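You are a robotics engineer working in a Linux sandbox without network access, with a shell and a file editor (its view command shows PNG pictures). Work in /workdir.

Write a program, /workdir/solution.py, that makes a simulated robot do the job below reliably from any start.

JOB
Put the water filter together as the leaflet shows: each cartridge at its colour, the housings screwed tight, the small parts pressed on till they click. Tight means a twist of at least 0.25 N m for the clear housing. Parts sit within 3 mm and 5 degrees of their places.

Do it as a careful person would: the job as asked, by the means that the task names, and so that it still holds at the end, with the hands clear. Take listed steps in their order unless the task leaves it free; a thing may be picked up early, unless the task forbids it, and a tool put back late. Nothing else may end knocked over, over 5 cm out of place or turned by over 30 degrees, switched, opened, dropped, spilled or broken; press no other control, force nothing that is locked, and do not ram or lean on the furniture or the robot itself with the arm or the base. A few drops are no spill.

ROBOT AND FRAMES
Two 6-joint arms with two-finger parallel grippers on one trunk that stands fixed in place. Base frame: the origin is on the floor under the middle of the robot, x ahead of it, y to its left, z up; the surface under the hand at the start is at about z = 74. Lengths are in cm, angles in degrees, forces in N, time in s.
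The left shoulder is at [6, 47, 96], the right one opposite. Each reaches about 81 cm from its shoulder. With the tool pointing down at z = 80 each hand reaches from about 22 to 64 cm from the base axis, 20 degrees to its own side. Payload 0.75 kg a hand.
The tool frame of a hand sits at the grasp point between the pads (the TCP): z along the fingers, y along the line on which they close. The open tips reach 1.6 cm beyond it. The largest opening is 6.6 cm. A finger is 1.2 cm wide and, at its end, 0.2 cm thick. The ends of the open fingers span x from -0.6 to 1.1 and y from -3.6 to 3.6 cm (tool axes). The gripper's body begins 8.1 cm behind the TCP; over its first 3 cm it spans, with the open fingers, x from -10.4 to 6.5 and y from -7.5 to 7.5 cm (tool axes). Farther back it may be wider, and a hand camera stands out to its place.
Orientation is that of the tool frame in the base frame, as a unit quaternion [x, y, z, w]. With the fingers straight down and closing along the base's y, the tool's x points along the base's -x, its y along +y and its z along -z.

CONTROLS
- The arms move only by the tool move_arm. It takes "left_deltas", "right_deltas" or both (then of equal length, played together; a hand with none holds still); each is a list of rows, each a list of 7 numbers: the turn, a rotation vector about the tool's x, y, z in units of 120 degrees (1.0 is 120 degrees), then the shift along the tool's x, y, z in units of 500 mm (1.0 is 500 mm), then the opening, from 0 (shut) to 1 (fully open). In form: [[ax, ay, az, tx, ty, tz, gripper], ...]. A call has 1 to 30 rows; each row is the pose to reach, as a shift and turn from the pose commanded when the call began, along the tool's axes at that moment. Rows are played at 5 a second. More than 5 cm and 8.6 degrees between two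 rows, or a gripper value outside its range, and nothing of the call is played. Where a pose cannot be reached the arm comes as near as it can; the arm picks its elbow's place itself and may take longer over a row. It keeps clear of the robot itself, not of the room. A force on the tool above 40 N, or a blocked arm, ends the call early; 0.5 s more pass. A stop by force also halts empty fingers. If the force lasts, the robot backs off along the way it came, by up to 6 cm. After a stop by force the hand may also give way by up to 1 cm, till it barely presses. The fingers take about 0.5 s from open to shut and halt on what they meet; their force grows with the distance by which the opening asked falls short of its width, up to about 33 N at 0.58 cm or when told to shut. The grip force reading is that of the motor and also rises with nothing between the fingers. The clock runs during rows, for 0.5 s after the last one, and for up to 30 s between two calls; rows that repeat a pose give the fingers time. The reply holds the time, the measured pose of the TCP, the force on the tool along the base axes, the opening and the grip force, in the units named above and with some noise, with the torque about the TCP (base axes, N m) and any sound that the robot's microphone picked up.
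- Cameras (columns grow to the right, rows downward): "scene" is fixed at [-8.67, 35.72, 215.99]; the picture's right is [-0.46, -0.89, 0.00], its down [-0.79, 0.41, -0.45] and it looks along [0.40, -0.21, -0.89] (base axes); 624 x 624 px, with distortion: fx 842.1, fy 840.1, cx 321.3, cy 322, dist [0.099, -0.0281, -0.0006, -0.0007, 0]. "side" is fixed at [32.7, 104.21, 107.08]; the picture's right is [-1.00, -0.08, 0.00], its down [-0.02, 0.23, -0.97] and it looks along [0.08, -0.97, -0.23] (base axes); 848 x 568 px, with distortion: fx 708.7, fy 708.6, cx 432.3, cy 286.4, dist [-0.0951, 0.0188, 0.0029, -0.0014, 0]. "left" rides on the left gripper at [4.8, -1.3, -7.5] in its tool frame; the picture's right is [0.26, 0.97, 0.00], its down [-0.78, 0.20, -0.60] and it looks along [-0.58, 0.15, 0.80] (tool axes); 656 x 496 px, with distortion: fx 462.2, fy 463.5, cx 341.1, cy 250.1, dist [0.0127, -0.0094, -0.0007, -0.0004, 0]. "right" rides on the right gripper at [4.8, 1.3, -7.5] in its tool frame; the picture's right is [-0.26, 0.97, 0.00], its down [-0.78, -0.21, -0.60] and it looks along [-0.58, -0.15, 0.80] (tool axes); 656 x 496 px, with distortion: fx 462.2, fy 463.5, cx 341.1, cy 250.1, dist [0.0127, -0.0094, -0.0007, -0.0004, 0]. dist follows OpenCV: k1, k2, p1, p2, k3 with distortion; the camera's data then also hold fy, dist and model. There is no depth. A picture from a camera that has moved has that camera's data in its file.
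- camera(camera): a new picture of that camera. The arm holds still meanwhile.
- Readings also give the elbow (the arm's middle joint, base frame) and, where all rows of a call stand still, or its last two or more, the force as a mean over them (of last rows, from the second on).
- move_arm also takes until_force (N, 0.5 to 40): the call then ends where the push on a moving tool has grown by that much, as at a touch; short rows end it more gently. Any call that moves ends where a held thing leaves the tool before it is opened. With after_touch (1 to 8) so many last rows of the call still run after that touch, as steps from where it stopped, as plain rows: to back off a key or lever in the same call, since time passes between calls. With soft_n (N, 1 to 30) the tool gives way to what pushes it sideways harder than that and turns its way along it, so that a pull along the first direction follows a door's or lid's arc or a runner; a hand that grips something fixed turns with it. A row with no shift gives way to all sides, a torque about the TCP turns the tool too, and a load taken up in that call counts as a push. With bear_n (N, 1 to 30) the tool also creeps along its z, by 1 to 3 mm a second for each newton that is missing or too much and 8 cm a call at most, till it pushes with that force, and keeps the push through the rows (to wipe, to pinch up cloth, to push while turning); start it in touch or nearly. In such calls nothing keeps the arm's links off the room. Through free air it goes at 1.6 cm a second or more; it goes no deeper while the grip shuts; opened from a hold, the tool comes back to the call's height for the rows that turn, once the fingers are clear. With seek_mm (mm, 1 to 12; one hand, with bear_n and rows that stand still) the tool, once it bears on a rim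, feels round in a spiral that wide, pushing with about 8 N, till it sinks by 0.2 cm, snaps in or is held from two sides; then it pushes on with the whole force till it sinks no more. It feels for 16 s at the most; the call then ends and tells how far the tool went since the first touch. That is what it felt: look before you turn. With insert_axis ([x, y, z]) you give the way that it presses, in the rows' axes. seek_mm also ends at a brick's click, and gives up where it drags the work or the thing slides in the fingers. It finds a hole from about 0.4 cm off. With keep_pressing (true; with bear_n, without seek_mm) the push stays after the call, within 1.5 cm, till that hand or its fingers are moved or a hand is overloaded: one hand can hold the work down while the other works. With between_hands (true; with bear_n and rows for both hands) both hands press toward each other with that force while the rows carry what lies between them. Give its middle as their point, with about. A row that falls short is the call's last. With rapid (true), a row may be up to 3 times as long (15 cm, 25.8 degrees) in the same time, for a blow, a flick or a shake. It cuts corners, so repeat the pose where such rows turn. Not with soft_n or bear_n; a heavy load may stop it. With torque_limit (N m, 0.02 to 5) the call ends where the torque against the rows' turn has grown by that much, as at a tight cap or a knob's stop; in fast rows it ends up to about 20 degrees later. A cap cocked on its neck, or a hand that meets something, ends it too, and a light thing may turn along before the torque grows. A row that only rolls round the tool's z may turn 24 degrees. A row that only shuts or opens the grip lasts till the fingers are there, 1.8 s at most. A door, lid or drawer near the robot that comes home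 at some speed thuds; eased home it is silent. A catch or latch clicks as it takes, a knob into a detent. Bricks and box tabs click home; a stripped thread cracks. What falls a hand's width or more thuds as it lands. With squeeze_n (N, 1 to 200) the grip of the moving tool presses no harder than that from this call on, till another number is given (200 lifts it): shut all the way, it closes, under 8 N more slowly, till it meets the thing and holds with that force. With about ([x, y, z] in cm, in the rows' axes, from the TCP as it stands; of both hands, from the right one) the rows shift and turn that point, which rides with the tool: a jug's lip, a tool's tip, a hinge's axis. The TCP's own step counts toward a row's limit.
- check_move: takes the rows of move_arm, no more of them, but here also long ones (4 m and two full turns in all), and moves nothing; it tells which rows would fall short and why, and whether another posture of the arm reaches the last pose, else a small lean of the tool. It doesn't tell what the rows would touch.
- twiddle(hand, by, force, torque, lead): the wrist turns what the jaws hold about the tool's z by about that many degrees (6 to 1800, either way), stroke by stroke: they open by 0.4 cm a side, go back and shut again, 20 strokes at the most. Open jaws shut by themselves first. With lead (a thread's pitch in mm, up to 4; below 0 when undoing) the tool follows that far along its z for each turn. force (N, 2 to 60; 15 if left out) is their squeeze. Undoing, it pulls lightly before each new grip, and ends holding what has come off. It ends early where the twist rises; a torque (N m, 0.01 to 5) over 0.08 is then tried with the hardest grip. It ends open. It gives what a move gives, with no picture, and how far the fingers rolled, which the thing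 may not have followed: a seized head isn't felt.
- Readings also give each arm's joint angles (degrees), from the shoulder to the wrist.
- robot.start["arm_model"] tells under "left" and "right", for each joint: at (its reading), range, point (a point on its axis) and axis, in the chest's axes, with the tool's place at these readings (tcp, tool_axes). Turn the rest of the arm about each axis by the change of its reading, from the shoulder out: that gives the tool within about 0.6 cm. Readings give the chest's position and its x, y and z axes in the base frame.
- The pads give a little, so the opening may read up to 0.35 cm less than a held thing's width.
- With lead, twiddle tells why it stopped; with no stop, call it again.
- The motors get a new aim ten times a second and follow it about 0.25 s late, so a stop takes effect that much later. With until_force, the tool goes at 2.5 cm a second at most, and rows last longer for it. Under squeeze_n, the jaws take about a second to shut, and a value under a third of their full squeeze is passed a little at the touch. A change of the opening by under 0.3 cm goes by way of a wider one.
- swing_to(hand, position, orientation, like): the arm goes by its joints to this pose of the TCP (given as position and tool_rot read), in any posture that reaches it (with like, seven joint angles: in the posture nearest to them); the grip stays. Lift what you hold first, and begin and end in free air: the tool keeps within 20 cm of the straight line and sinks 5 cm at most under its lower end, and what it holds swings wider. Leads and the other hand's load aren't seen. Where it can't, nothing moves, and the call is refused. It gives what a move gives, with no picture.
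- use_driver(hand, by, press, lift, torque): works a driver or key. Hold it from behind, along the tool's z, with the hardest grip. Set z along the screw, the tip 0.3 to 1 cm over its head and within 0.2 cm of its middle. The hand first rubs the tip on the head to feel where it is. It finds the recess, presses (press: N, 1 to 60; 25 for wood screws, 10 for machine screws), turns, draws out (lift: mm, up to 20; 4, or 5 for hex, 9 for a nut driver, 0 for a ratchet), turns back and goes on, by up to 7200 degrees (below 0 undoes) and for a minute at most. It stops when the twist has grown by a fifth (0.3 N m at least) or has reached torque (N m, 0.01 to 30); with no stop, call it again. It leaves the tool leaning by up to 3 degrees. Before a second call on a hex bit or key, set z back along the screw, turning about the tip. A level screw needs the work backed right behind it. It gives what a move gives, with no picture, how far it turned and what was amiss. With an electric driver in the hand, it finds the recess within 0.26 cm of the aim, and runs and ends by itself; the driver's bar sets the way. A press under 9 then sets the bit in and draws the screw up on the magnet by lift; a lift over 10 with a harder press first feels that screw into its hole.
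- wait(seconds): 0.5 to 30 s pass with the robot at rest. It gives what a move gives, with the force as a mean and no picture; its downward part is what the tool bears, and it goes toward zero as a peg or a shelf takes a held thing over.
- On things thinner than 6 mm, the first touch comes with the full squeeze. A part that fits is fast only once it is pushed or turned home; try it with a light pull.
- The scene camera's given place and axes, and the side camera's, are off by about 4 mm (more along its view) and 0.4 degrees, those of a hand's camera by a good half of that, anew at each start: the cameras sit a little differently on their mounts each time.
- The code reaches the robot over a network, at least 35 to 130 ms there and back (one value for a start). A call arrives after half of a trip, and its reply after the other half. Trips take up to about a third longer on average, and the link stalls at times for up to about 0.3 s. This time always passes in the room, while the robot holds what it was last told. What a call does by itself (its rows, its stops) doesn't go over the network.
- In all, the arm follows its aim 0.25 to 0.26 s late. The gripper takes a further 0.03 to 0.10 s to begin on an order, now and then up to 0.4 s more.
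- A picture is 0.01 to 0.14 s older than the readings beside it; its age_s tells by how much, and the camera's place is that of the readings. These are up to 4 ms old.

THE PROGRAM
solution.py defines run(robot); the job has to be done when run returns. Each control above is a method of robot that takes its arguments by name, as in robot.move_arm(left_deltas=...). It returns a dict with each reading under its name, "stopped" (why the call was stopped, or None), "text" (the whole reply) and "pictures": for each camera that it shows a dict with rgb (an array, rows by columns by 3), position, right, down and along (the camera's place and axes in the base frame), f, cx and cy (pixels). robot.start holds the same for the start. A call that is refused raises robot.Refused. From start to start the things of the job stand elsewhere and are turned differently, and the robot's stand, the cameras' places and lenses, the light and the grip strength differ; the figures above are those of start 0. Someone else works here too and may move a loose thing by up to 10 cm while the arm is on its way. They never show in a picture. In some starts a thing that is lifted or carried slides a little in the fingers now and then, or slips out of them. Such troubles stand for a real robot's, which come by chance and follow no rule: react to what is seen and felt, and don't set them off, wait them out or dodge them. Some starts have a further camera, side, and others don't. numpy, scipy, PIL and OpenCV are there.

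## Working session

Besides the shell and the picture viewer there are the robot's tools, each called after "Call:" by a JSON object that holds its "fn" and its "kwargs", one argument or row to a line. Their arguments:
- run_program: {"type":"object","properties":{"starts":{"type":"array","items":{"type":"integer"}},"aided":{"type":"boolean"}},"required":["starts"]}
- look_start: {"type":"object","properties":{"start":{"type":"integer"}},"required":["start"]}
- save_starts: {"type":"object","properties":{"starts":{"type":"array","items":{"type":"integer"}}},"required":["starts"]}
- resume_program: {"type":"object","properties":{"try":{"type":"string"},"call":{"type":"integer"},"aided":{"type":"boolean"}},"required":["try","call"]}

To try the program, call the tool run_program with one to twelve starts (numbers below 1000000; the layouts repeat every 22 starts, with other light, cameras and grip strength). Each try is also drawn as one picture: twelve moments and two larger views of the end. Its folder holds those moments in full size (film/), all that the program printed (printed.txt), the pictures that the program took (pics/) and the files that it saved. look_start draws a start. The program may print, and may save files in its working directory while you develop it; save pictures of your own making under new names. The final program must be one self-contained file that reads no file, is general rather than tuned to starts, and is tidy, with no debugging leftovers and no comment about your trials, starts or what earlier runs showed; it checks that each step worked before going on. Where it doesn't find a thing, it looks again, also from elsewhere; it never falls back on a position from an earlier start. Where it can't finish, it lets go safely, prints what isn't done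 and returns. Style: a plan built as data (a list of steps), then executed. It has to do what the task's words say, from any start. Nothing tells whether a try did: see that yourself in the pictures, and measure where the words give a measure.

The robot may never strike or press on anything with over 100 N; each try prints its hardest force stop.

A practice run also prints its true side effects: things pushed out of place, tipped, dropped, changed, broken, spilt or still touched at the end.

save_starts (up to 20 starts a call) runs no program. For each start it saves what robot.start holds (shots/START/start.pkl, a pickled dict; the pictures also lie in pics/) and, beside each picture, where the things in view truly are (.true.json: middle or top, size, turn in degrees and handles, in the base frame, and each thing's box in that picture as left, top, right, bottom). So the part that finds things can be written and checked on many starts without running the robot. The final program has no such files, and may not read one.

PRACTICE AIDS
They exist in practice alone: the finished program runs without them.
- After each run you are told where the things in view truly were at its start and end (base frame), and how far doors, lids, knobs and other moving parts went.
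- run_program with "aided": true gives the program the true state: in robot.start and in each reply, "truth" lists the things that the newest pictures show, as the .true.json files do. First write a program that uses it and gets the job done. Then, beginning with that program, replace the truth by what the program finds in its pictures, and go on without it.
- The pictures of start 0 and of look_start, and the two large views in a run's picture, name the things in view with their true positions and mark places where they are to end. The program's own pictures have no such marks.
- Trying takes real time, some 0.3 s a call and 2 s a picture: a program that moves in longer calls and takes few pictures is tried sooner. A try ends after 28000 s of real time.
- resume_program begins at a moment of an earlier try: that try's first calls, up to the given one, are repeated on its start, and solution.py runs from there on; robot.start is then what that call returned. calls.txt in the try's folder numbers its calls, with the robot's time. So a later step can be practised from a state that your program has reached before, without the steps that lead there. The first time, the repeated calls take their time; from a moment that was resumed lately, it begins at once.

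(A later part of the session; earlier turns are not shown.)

Call:
{"fn": "run_program", "kwargs": {
  "starts": [152,153,154,155,156,160,161,162,164,167]
}}

```text
start 152: the program ran to its end; ended at 1661 s after 969 calls; force stops 0; side effects: none; picture: runs/034_start152/film.png
truly, at the start (base frame, cm): filter base middle [59.4, -12.2, 76.7], turned -94.0 degrees; red seal middle [50.5, 27.6, 75.8], turned 81.0 degrees; sediment cartridge middle [38.0, 9.6, 77.9], turned 93.0 degrees; blue end cap middle [35.8, 2.1, 75.1], turned 112.0 degrees; red seal middle [59.4, 26.3, 75.8], turned 81.0 degrees; carbon cartridge middle [47.8, 12.3, 77.9], turned -133.0 degrees; blue end cap middle [34.9, 22.7, 75.1], turned 77.0 degrees; red seal middle [68.3, 24.9, 75.8], turned 81.0 degrees; mineral cartridge middle [65.9, 9.5, 77.9], turned 6.0 degrees; blue end cap middle [45.8, -24.1, 75.1], turned 97.0 degrees; clear housing middle [31.4, -34.5, 78.8], turned 172.0 degrees; clear housing middle [42.7, -31.6, 78.8], turned -150.0 degrees; clear housing middle [76.7, -35.1, 78.8], turned -153.0 degrees; swan neck spout middle [59.7, -49.0, 81.8], turned 168.0 degrees; flow knob middle [45.1, -15.2, 75.2], turned -120.0 degrees; green inlet elbow middle [33.9, -17.1, 75.5], turned -140.0 degrees
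truly, at the end (base frame, cm): filter base middle [56.7, -13.6, 76.7], turned -92.0 degrees; red seal middle [59.4, -10.2, 77.8], turned 108.0 degrees; sediment cartridge middle [59.7, -1.7, 81.5], turned 88.0 degrees; blue end cap middle [59.7, -1.7, 85.7], turned 170.0 degrees; red seal middle [59.7, -1.7, 77.8], turned 106.0 degrees; carbon cartridge middle [59.4, -10.2, 81.5], turned 165.0 degrees; blue end cap middle [59.1, -18.7, 85.7], turned -103.0 degrees; red seal middle [59.0, -18.7, 77.8], turned 171.0 degrees; mineral cartridge middle [59.1, -18.7, 81.5], turned -174.0 degrees; blue end cap middle [59.4, -10.2, 85.7], turned -165.0 degrees; clear housing middle [59.4, -10.2, 82.8], turned 71.0 degrees; clear housing middle [59.7, -1.7, 82.8], turned 76.0 degrees; clear housing middle [59.1, -18.7, 82.8], turned -102.0 degrees; swan neck spout middle [59.2, -29.5, 85.4], turned -92.0 degrees; flow knob middle [52.3, -27.0, 78.9], turned -51.0 degrees; green inlet elbow middle [52.7, 2.2, 79.2], turned -91.0 degrees
Trying again: the clear housing is not where it was.

start 153: the program ran to its end; ended at 1850 s after 1082 calls; force stops 0; side effects: none; picture: runs/034_start153/film.png
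truly, at the start (base frame, cm): filter base middle [57.3, 9.0, 76.7], turned -90.0 degrees; red seal middle [39.9, 44.1, 75.8], turned 97.0 degrees; sediment cartridge middle [25.1, 23.0, 77.9], turned 100.0 degrees; blue end cap middle [33.4, 24.5, 75.1], turned -40.0 degrees; red seal middle [48.8, 45.1, 75.8], turned 97.0 degrees; carbon cartridge middle [53.0, 33.9, 77.9], turned 79.0 degrees; blue end cap middle [44.5, -3.7, 75.1], turned -144.0 degrees; red seal middle [57.8, 46.2, 75.8], turned 97.0 degrees; mineral cartridge middle [74.3, 32.7, 77.9], turned 2.0 degrees; blue end cap middle [43.9, 5.1, 75.1], turned -132.0 degrees; clear housing middle [44.1, -18.8, 78.8], turned 6.0 degrees; clear housing middle [54.0, -13.9, 78.8], turned 82.0 degrees; clear housing middle [65.9, -19.2, 78.8], turned -47.0 degrees; swan neck spout middle [52.8, -25.7, 81.8], turned 74.0 degrees; flow knob middle [35.3, 4.5, 75.2], turned -50.0 degrees; green inlet elbow middle [34.6, -25.1, 75.5], turned -151.0 degrees
truly, at the end (base frame, cm): filter base middle [57.3, 8.9, 76.7], turned -90.0 degrees; red seal middle [59.8, 20.9, 77.8], turned 167.0 degrees; sediment cartridge middle [59.8, 21.0, 81.5], turned 46.0 degrees; blue end cap middle [59.8, 21.0, 85.7], turned 70.0 degrees; red seal middle [59.7, 12.4, 77.8], turned 159.0 degrees; carbon cartridge middle [59.7, 12.5, 81.5], turned -171.0 degrees; blue end cap middle [59.7, 4.0, 85.7], turned -124.0 degrees; red seal middle [59.8, 3.9, 77.8], turned 164.0 degrees; mineral cartridge middle [59.8, 4.0, 81.5], turned -8.0 degrees; blue end cap middle [59.7, 12.5, 85.7], turned -112.0 degrees; clear housing middle [59.8, 3.9, 82.8], turned 92.0 degrees; clear housing middle [59.8, 12.4, 82.8], turned 165.0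 degrees; clear housing middle [59.8, 20.9, 82.8], turned -72.0 degrees; swan neck spout middle [60.3, -6.9, 85.4], turned -89.0 degrees; flow knob middle [53.3, -4.6, 78.9], turned -69.0 degrees; green inlet elbow middle [52.7, 24.5, 79.2], turned -91.0 degrees
Trying again: the arm was stopped.

start 154: the program ran to its end; ended at 1779 s after 1052 calls; force stops 0; side effects: none; picture: runs/034_start154/film.png
truly, at the start (base frame, cm): filter base middle [59.0, 4.2, 76.7], turned -86.0 degrees; red seal middle [45.4, 36.1, 75.8], turned 92.0 degrees; sediment cartridge middle [32.5, 31.9, 77.9], turned -150.0 degrees; blue end cap middle [45.7, 46.0, 75.1], turned -65.0 degrees; red seal middle [54.4, 36.5, 75.8], turned 92.0 degrees; carbon cartridge middle [45.9, 27.7, 77.9], turned 126.0 degrees; blue end cap middle [28.8, 4.6, 75.1], turned -37.0 degrees; red seal middle [63.4, 36.9, 75.8], turned 92.0 degrees; mineral cartridge middle [60.0, 27.9, 77.9], turned -38.0 degrees; blue end cap middle [27.4, -8.5, 75.1], turned 21.0 degrees; clear housing middle [44.4, 0.1, 78.8], turned 41.0 degrees; clear housing middle [45.3, -13.1, 78.8], turned 94.0 degrees; clear housing middle [62.1, -19.5, 78.8], turned 21.0 degrees; swan neck spout middle [54.5, -30.1, 81.8], turned 53.0 degrees; flow knob middle [64.3, -34.4, 75.2], turned -78.0 degrees; green inlet elbow middle [31.9, 13.6, 75.5], turned -80.0 degrees
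truly, at the end (base frame, cm): filter base middle [58.6, 4.0, 76.7], turned -87.0 degrees; red seal middle [60.9, 7.6, 77.8], turned 172.0 degrees; sediment cartridge middle [60.5, 16.1, 81.5], turned 113.0 degrees; blue end cap middle [60.9, 7.7, 85.7], turned 158.0 degrees; red seal middle [61.3, -0.9, 77.8], turned 149.0 degrees; carbon cartridge middle [60.9, 7.7, 81.5], turned 0.0 degrees; blue end cap middle [61.3, -0.8, 85.7], turned -102.0 degrees; red seal middle [60.5, 16.1, 77.8], turned 145.0 degrees; mineral cartridge middle [61.3, -0.8, 81.5], turned 24.0 degrees; blue end cap middle [60.5, 16.2, 85.7], turned 84.0 degrees; clear housing middle [61.3, -0.8, 82.8], turned 74.0 degrees; clear housing middle [60.9, 7.7, 82.8], turned 110.0 degrees; clear housing middle [60.5, 16.1, 82.8], turned 64.0 degrees; swan neck spout middle [62.4, -11.6, 85.4], turned -86.0 degrees; flow knob middle [55.2, -9.6, 78.9], turned 15.0 degrees; green inlet elbow middle [53.2, 19.4, 79.2], turned -87.0 degrees

start 155: the program ran to its end; ended at 1761 s after 1042 calls; force stops 0; side effects: none; picture: runs/034_start155/film.png
truly, at the start (base frame, cm): filter base middle [57.2, -1.4, 76.7], turned -90.0 degrees; red seal middle [49.2, 36.3, 75.8], turned 90.0 degrees; sediment cartridge middle [37.5, 16.4, 77.9], turned 95.0 degrees; blue end cap middle [49.6, 21.7, 75.1], turned -154.0 degrees; red seal middle [58.2, 36.4, 75.8], turned 90.0 degrees; carbon cartridge middle [64.8, 22.3, 77.9], turned 19.0 degrees; blue end cap middle [44.6, -10.5, 75.1], turned -127.0 degrees; red seal middle [67.2, 36.5, 75.8], turned 90.0 degrees; mineral cartridge middle [67.9, 6.4, 77.9], turned 82.0 degrees; blue end cap middle [31.1, 3.6, 75.1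], turned -44.0 degrees; clear housing middle [33.6, -19.2, 78.8], turned -138.0 degrees; clear housing middle [55.6, -33.6, 78.8], turned 34.0 degrees; clear housing middle [76.3, -32.1, 78.8], turned -122.0 degrees; swan neck spout middle [45.4, -36.4, 81.8], turned 146.0 degrees; flow knob middle [57.2, -25.6, 75.2], turned 5.0 degrees; green inlet elbow middle [33.0, -7.0, 75.5], turned 91.0 degrees
truly, at the end (base frame, cm): filter base middle [57.1, -1.2, 76.7], turned -90.0 degrees; red seal middle [59.5, 2.3, 77.8], turned -23.0 degrees; sediment cartridge middle [59.6, 10.8, 81.5], turned -5.0 degrees; blue end cap middle [59.7, 10.8, 85.7], turned 86.0 degrees; red seal middle [59.6, -6.2, 77.8], turned -50.0 degrees; carbon cartridge middle [59.6, 2.2, 81.5], turned -51.0 degrees; blue end cap middle [59.7, 2.2, 85.7], turned -95.0 degrees; red seal middle [59.6, 10.7, 77.8], turned 124.0 degrees; mineral cartridge middle [59.6, -6.2, 81.5], turned 104.0 degrees; blue end cap middle [59.7, -6.2, 85.7], turned -145.0 degrees; clear housing middle [59.6, 2.3, 82.8], turned -114.0 degrees; clear housing middle [59.6, -6.2, 82.8], turned 151.0 degrees; clear housing middle [59.6, 10.8, 82.8], turned -80.0 degrees; swan neck spout middle [60.1, -17.0, 85.4], turned -88.0 degrees; flow knob middle [53.0, -14.7, 78.9], turned 5.0 degrees; green inlet elbow middle [52.5, 14.4, 79.2], turned -89.0 degrees
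Trying again: the red seal is not where it was.

start 156: the program ran to its end; ended at 3436 s after 2224 calls; force stops 0; side effects: none; picture: runs/034_start156/film.png
truly, at the start (base frame, cm): filter base middle [60.6, 8.5, 76.7], turned 92.0 degrees; red seal middle [43.5, 42.7, 75.8], turned 95.0 degrees; sediment cartridge middle [38.2, 27.2, 77.9], turned -34.0 degrees; blue end cap middle [71.7, 38.2, 75.1], turned 18.0 degrees; red seal middle [52.5, 43.5, 75.8], turned 95.0 degrees; carbon cartridge middle [49.6, 30.6, 77.9], turned 111.0 degrees; blue end cap middle [44.8, 12.8, 75.2], turned -169.0 degrees; red seal middle [61.4, 44.3, 75.8], turned 95.0 degrees; mineral cartridge middle [60.6, 32.7, 77.9], turned 157.0 degrees; blue end cap middle [43.7, -16.2, 75.1], turned -64.0 degrees; clear housing middle [48.0, -25.5, 78.8], turned -67.0 degrees; clear housing middle [55.4, -14.3, 78.8], turned 92.0 degrees; clear housing middle [61.1, -24.8, 78.8], turned -169.0 degrees; swan neck spout middle [45.2, 2.5, 81.8], turned 134.0 degrees; flow knob middle [68.4, -18.2, 75.2], turned 112.0 degrees; green inlet elbow middle [44.2, -7.8, 75.5], turned 180.0 degrees
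truly, at the end (base frame, cm): filter base middle [58.1, 14.0, 76.7], turned 103.0 degrees; red seal middle [54.5, 18.3, 77.8], turned -26.0 degrees; sediment cartridge middle [58.5, 1.8, 81.5], turned -131.0 degrees; blue end cap middle [56.6, 10.0, 85.7], turned -10.0 degrees; red seal middle [58.5, 1.8, 77.8], turned -26.0 degrees; carbon cartridge middle [56.6, 10.0, 81.5], turned -18.0 degrees; blue end cap middle [54.7, 18.3, 85.7], turned -65.0 degrees; red seal middle [56.5, 10.1, 77.8], turned 148.0 degrees; mineral cartridge middle [54.6, 18.3, 81.5], turned 148.0 degrees; blue end cap middle [58.5, 1.7, 85.7], turned 69.0 degrees; clear housing middle [58.5, 1.8, 82.8], turned 62.0 degrees; clear housing middle [56.5, 10.1, 82.8], turned 179.0 degrees; clear housing middle [54.5, 18.3, 82.8], turned 151.0 degrees; swan neck spout middle [51.5, 28.7, 85.4], turned 104.0 degrees; flow knob middle [58.9, 28.1, 78.9], turned 56.0 degrees; green inlet elbow middle [66.2, -0.1, 79.2], turned 105.0 degrees
Trying again: the green elbow does not go on.
Trying again: the green elbow does not go on.
Trying again: the green elbow does not go on.
Trying again: the green elbow does not go on.
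Trying again: the green elbow does not go on.
Trying again: the green elbow does not go on.
Trying again: the arm was stopped.

start 160: the program ran to its end; ended at 1624 s after 983 calls; force stops 0; side effects: none; picture: runs/034_start160/film.png
truly, at the start (base frame, cm): filter base middle [59.7, 7.2, 76.7], turned -97.0 degrees; red seal middle [50.9, 42.2, 75.8], turned 118.0 degrees; sediment cartridge middle [39.2, 40.5, 77.9], turned -126.0 degrees; blue end cap middle [33.5, 12.2, 75.1], turned 55.0 degrees; red seal middle [58.8, 46.4, 75.8], turned 118.0 degrees; carbon cartridge middle [61.7, 32.0, 77.9], turned 137.0 degrees; blue end cap middle [35.9, 1.8, 75.1], turned 15.0 degrees; red seal middle [66.8, 50.6, 75.8], turned 118.0 degrees; mineral cartridge middle [70.6, 33.2, 77.9], turned 121.0 degrees; blue end cap middle [41.0, -6.5, 75.1], turned 126.0 degrees; clear housing middle [40.2, -15.3, 78.8], turned -29.0 degrees; clear housing middle [52.1, -20.1, 78.8], turned 99.0 degrees; clear housing middle [65.6, -16.4, 78.8], turned -98.0 degrees; swan neck spout middle [33.7, -29.4, 81.8], turned -114.0 degrees; flow knob middle [46.7, 0.5, 75.2], turned 125.0 degrees; green inlet elbow middle [50.0, 32.6, 75.5], turned 131.0 degrees
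truly, at the end (base frame, cm): filter base middle [59.7, 7.0, 76.7], turned -98.0 degrees; red seal middle [63.7, 18.5, 77.8], turned -3.0 degrees; sediment cartridge middle [63.8, 18.6, 81.5], turned -39.0 degrees; blue end cap middle [61.5, 1.8, 85.7], turned 178.0 degrees; red seal middle [61.6, 1.7, 77.8], turned 160.0 degrees; carbon cartridge middle [62.6, 10.2, 81.5], turned -171.0 degrees; blue end cap middle [63.8, 18.6, 85.7], turned 56.0 degrees; red seal middle [62.6, 10.1, 77.8], turned 140.0 degrees; mineral cartridge middle [61.5, 1.8, 81.5], turned 134.0 degrees; blue end cap middle [62.6, 10.2, 85.7], turned 150.0 degrees; clear housing middle [61.5, 1.7, 82.8], turned 9.0 degrees; clear housing middle [62.7, 10.1, 82.8], turned -105.0 degrees; clear housing middle [63.8, 18.5, 82.8], turned 35.0 degrees; swan neck spout middle [60.6, -9.1, 85.4], turned -98.0 degrees; flow knob middle [54.0, -5.9, 78.9], turned 118.0 degrees; green inlet elbow middle [57.2, 23.1, 79.2], turned -97.0 degrees

start 161: the program ran to its end; ended at 1815 s after 1086 calls; force stops 0; side effects: none; picture: runs/034_start161/film.png
truly, at the start (base frame, cm): filter base middle [58.1, -15.9, 76.7], turned -89.0 degrees; red seal middle [47.7, 21.8, 75.8], turned 92.0 degrees; sediment cartridge middle [31.8, 4.2, 77.9], turned 87.0 degrees; blue end cap middle [65.7, 34.1, 75.1], turned 21.0 degrees; red seal middle [56.7, 22.1, 75.8], turned 92.0 degrees; carbon cartridge middle [47.7, 11.4, 77.9], turned 102.0 degrees; blue end cap middle [45.8, 30.1, 75.1], turned -146.0 degrees; red seal middle [65.7, 22.4, 75.8], turned 92.0 degrees; mineral cartridge middle [55.9, 7.5, 77.9], turned -56.0 degrees; blue end cap middle [35.6, 10.5, 75.1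], turned 143.0 degrees; clear housing middle [32.1, -33.6, 78.8], turned 26.0 degrees; clear housing middle [44.1, -35.2, 78.8], turned -98.0 degrees; clear housing middle [74.7, -43.0, 78.8], turned 6.0 degrees; swan neck spout middle [45.9, -49.2, 81.8], turned -110.0 degrees; flow knob middle [45.5, -20.1, 75.2], turned -151.0 degrees; green inlet elbow middle [32.0, -25.2, 75.5], turned -54.0 degrees
truly, at the end (base frame, cm): filter base middle [58.6, -15.3, 76.7], turned -91.0 degrees; red seal middle [61.2, -11.9, 77.8], turned 17.0 degrees; sediment cartridge middle [61.3, -3.4, 81.5], turned -13.0 degrees; blue end cap middle [61.2, -11.9, 85.7], turned -167.0 degrees; red seal middle [61.3, -3.4, 77.8], turned 65.0 degrees; carbon cartridge middle [61.2, -11.9, 81.5], turned 122.0 degrees; blue end cap middle [61.1, -20.4, 85.7], turned -86.0 degrees; red seal middle [61.1, -20.4, 77.8], turned -50.0 degrees; mineral cartridge middle [61.1, -20.4, 81.5], turned -17.0 degrees; blue end cap middle [61.3, -3.4, 85.7], turned 103.0 degrees; clear housing middle [61.0, -20.3, 82.8], turned -72.0 degrees; clear housing middle [61.1, -11.8, 82.8], turned 23.0 degrees; clear housing middle [61.2, -3.3, 82.8], turned 22.0 degrees; swan neck spout middle [61.4, -31.2, 85.4], turned -90.0 degrees; flow knob middle [54.4, -28.8, 78.9], turned 79.0 degrees; green inlet elbow middle [54.2, 0.3, 79.2], turned -90.0 degrees

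start 162: the program ran to its end; ended at 1848 s after 1162 calls; force stops 0; side effects: none; picture: runs/034_start162/film.png
truly, at the start (base frame, cm): filter base middle [59.7, 8.9, 76.7], turned -87.0 degrees; red seal middle [45.4, 43.5, 75.8], turned 103.0 degrees; sediment cartridge middle [45.7, 32.7, 77.9], turned 94.0 degrees; blue end cap middle [26.8, 18.9, 75.1], turned 26.0 degrees; red seal middle [54.2, 45.5, 75.8], turned 103.0 degrees; carbon cartridge middle [52.3, 32.6, 77.9], turned -121.0 degrees; blue end cap middle [29.0, 10.3, 75.1], turned 48.0 degrees; red seal middle [63.0, 47.5, 75.8], turned 103.0 degrees; mineral cartridge middle [65.5, 33.3, 77.9], turned 160.0 degrees; blue end cap middle [36.8, 25.8, 75.1], turned 152.0 degrees; clear housing middle [45.4, -12.6, 78.8], turned 107.0 degrees; clear housing middle [55.2, -18.4, 78.8], turned -16.0 degrees; clear housing middle [63.6, -15.4, 78.8], turned -173.0 degrees; swan neck spout middle [52.2, -28.4, 81.8], turned 84.0 degrees; flow knob middle [37.3, 1.0, 75.2], turned -69.0 degrees; green inlet elbow middle [40.5, -20.6, 75.5], turned 151.0 degrees
truly, at the end (base frame, cm): filter base middle [59.7, 8.8, 76.7], turned -87.0 degrees; red seal middle [61.4, 20.9, 77.8], turned 176.0 degrees; sediment cartridge middle [61.4, 21.0, 81.5], turned -163.0 degrees; blue end cap middle [61.3, 21.0, 85.7], turned 150.0 degrees; red seal middle [62.4, 3.9, 77.8], turned 166.0 degrees; carbon cartridge middle [61.9, 12.5, 81.5], turned -26.0 degrees; blue end cap middle [62.4, 4.0, 85.7], turned 161.0 degrees; red seal middle [61.9, 12.4, 77.8], turned 156.0 degrees; mineral cartridge middle [62.4, 4.0, 81.5], turned -167.0 degrees; blue end cap middle [61.9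, 12.5, 85.7], turned 46.0 degrees; clear housing middle [62.5, 3.9, 82.8], turned 132.0 degrees; clear housing middle [62.0, 12.4, 82.8], turned -128.0 degrees; clear housing middle [61.5, 20.9, 82.8], turned 2.0 degrees; swan neck spout middle [63.6, -6.8, 85.4], turned -87.0 degrees; flow knob middle [56.5, -4.9, 78.9], turned -85.0 degrees; green inlet elbow middle [54.2, 24.1, 79.2], turned -87.0 degrees

start 164: the program ran to its end; ended at 1614 s after 968 calls; force stops 0; side effects: none; picture: runs/034_start164/film.png
truly, at the start (base frame, cm): filter base middle [57.6, 9.7, 76.7], turned -94.0 degrees; red seal middle [54.5, 45.9, 75.8], turned 94.0 degrees; sediment cartridge middle [45.1, 40.5, 77.9], turned 137.0 degrees; blue end cap middle [39.0, 2.4, 75.1], turned -76.0 degrees; red seal middle [63.5, 46.4, 75.8], turned 94.0 degrees; carbon cartridge middle [50.6, 33.6, 77.9], turned 74.0 degrees; blue end cap middle [36.2, 8.7, 75.1], turned -106.0 degrees; red seal middle [72.5, 47.0, 75.8], turned 94.0 degrees; mineral cartridge middle [66.8, 34.2, 77.9], turned 46.0 degrees; blue end cap middle [39.0, 29.5, 75.1], turned 159.0 degrees; clear housing middle [37.3, -20.3, 78.8], turned 56.0 degrees; clear housing middle [47.4, -13.6, 78.8], turned 75.0 degrees; clear housing middle [64.7, -15.7, 78.8], turned 178.0 degrees; swan neck spout middle [53.5, -23.0, 81.8], turned -170.0 degrees; flow knob middle [51.8, -29.1, 75.2], turned -66.0 degrees; green inlet elbow middle [36.3, -5.2, 75.5], turned -1.0 degrees
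truly, at the end (base frame, cm): filter base middle [57.2, 9.7, 76.7], turned -95.0 degrees; red seal middle [60.8, 21.4, 77.8], turned 167.0 degrees; sediment cartridge middle [60.7, 21.5, 81.5], turned -128.0 degrees; blue end cap middle [59.9, 13.0, 85.7], turned -50.0 degrees; red seal middle [59.2, 4.5, 77.8], turned 138.0 degrees; carbon cartridge middle [60.0, 13.0, 81.5], turned -61.0 degrees; blue end cap middle [59.2, 4.6, 85.7], turned 29.0 degrees; red seal middle [60.0, 13.0, 77.8], turned 48.0 degrees; mineral cartridge middle [59.2, 4.6, 81.5], turned 20.0 degrees; blue end cap middle [60.7, 21.5, 85.7], turned -97.0 degrees; clear housing middle [60.0, 13.0, 82.8], turned 33.0 degrees; clear housing middle [59.2, 4.5, 82.8], turned 101.0 degrees; clear housing middle [60.8, 21.4, 82.8], turned 27.0 degrees; swan neck spout middle [58.8, -6.3, 85.4], turned -94.0 degrees; flow knob middle [52.0, -3.4, 78.9], turned 29.0 degrees; green inlet elbow middle [54.1, 25.7, 79.2], turned -96.0 degrees
Trying again: the red seal is not where it was.

start 167: the program ran to its end; ended at 1790 s after 1075 calls; force stops 0; side effects: none; picture: runs/034_start167/film.png
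truly, at the start (base frame, cm): filter base middle [57.6, 1.2, 76.7], turned -94.0 degrees; red seal middle [50.8, 35.0, 75.8], turned 94.0 degrees; sediment cartridge middle [36.0, 21.6, 77.9], turned 9.0 degrees; blue end cap middle [41.1, 28.7, 75.1], turned -47.0 degrees; red seal middle [59.7, 35.7, 75.8], turned 94.0 degrees; carbon cartridge middle [44.4, 22.1, 77.9], turned 92.0 degrees; blue end cap middle [35.8, -9.2, 75.1], turned 166.0 degrees; red seal middle [68.7, 36.3, 75.8], turned 94.0 degrees; mineral cartridge middle [64.8, 23.3, 77.9], turned 74.0 degrees; blue end cap middle [34.3, 9.6, 75.1], turned 130.0 degrees; clear housing middle [45.3, -22.0, 78.8], turned 69.0 degrees; clear housing middle [53.9, -23.2, 78.8], turned 93.0 degrees; clear housing middle [62.2, -25.2, 78.8], turned 105.0 degrees; swan neck spout middle [52.9, -33.7, 81.8], turned 6.0 degrees; flow knob middle [67.8, -35.0, 75.2], turned 112.0 degrees; green inlet elbow middle [37.0, -28.0, 75.5], turned -175.0 degrees
truly, at the end (base frame, cm): filter base middle [57.5, 1.3, 76.7], turned -94.0 degrees; red seal middle [59.6, -3.8, 77.8], turned -87.0 degrees; sediment cartridge middle [60.9, 13.1, 81.5], turned 125.0 degrees; blue end cap middle [61.0, 13.1, 85.7], turned 47.0 degrees; red seal middle [60.2, 4.6, 77.8], turned 143.0 degrees; carbon cartridge middle [60.3, 4.6, 81.5], turned -152.0 degrees; blue end cap middle [59.7, -3.9, 85.7], turned -89.0 degrees; red seal middle [60.9, 13.1, 77.8], turned 103.0 degrees; mineral cartridge middle [59.7, -3.9, 81.5], turned 101.0 degrees; blue end cap middle [60.4, 4.6, 85.7], turned -94.0 degrees; clear housing middle [60.2, 4.6, 82.8], turned 101.0 degrees; clear housing middle [59.6, -3.9, 82.8], turned -179.0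 degrees; clear housing middle [60.9, 13.1, 82.8], turned -144.0 degrees; swan neck spout middle [59.3, -14.7, 85.4], turned -94.0 degrees; flow knob middle [52.5, -11.8, 78.9], turned 157.0 degrees; green inlet elbow middle [54.0, 17.2, 79.2], turned -95.0 degrees
```

```bash
cd /workdir && cmp solution.py keep/clean_034.py && echo same && cat dev/ends.py && python dev/ends.py 034 && ls runs | tail -12
```

```text
same
# usage: ends.py RUN  -- the last film frame of each try, cropped round the white base
import sys,glob,cv2,numpy as np
ims=[]
for d in sorted(glob.glob(f'/workdir/runs/{sys.argv[1]}_start*')):
    a=cv2.imread(sorted(glob.glob(d+'/film/*.png'))[-1]); f=a.astype(float)+8
    blue=((f[...,0]/f[...,2]>1.35)&(f[...,0]/f[...,1]>1.12)&(f[...,0]>50)).astype(np.float32)
    y,x=np.unravel_index(cv2.GaussianBlur(blue,(0,0),25).argmax(),blue.shape)
    c=cv2.resize(cv2.getRectSubPix(a,(270,220),(float(x),float(y))),(405,330),interpolation=cv2.INTER_CUBIC)
    c=np.clip((c/np.percentile(c,99))**.8*245,0,255).astype(np.uint8); cv2.putText(c,d.split('start')[1],(5,20),0,.7,(0,0,255),2); ims.append(c)
while len(ims)%4: ims.append(ims[0]*0)
cv2.imwrite('/workdir/pics/s.png',np.vstack([np.hstack(ims[i:i+4]) for i in range(0,len(ims),4)]))
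033_start150
033_start151
034_start152
034_start153
034_start154
034_start155
034_start156
034_start160
034_start161
034_start162
034_start164
034_start167
```

View /workdir/pics/s.png

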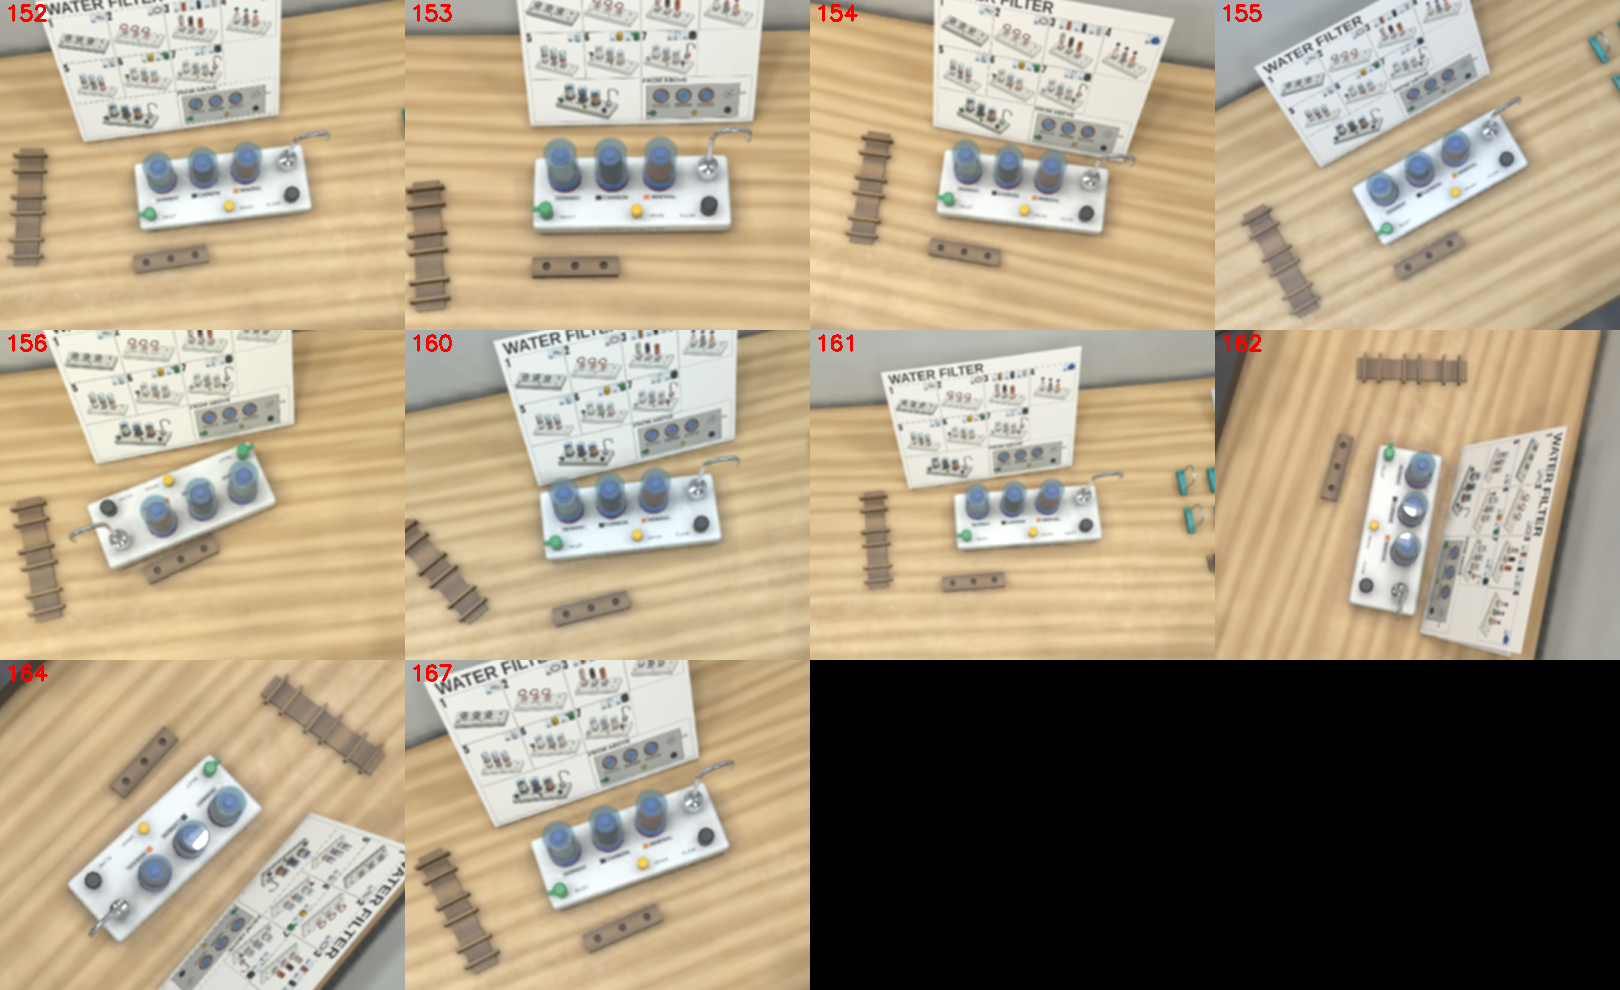

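```bash
cd /workdir && ls runs/034_start156 && head -5 runs/034_start156/calls.txt | cut -c1-400 && for s in 152 153 154 155 156 160 161 162 164 167; do echo "== $s: $(wc -l < runs/034_start$s/calls.txt) calls, clicks $(grep -ci click runs/034_start$s/calls.txt)"; cat runs/034_start$s/printed.txt; done
```

```text
calls.txt
film
film.png
pics
printed.txt
solution.py
1 1.7 s swing_to
2 3.3 s swing_to
3 3.4 s camera
4 6.1 s move_arm
5 6.1 s camera
== 152: 969 calls, clicks 0
Trying again: the clear housing is not where it was.
== 153: 1082 calls, clicks 0
Trying again: the arm was stopped.
== 154: 1052 calls, clicks 0
== 155: 1042 calls, clicks 0
Trying again: the red seal is not where it was.
== 156: 2224 calls, clicks 0
Trying again: the green elbow does not go on.
Trying again: the green elbow does not go on.
Trying again: the green elbow does not go on.
Trying again: the green elbow does not go on.
Trying again: the green elbow does not go on.
Trying again: the green elbow does not go on.
Trying again: the arm was stopped.
== 160: 983 calls, clicks 0
== 161: 1086 calls, clicks 0
== 162: 1162 calls, clicks 0
== 164: 968 calls, clicks 0
Trying again: the red seal is not where it was.
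== 167: 1075 calls, clicks 0
```

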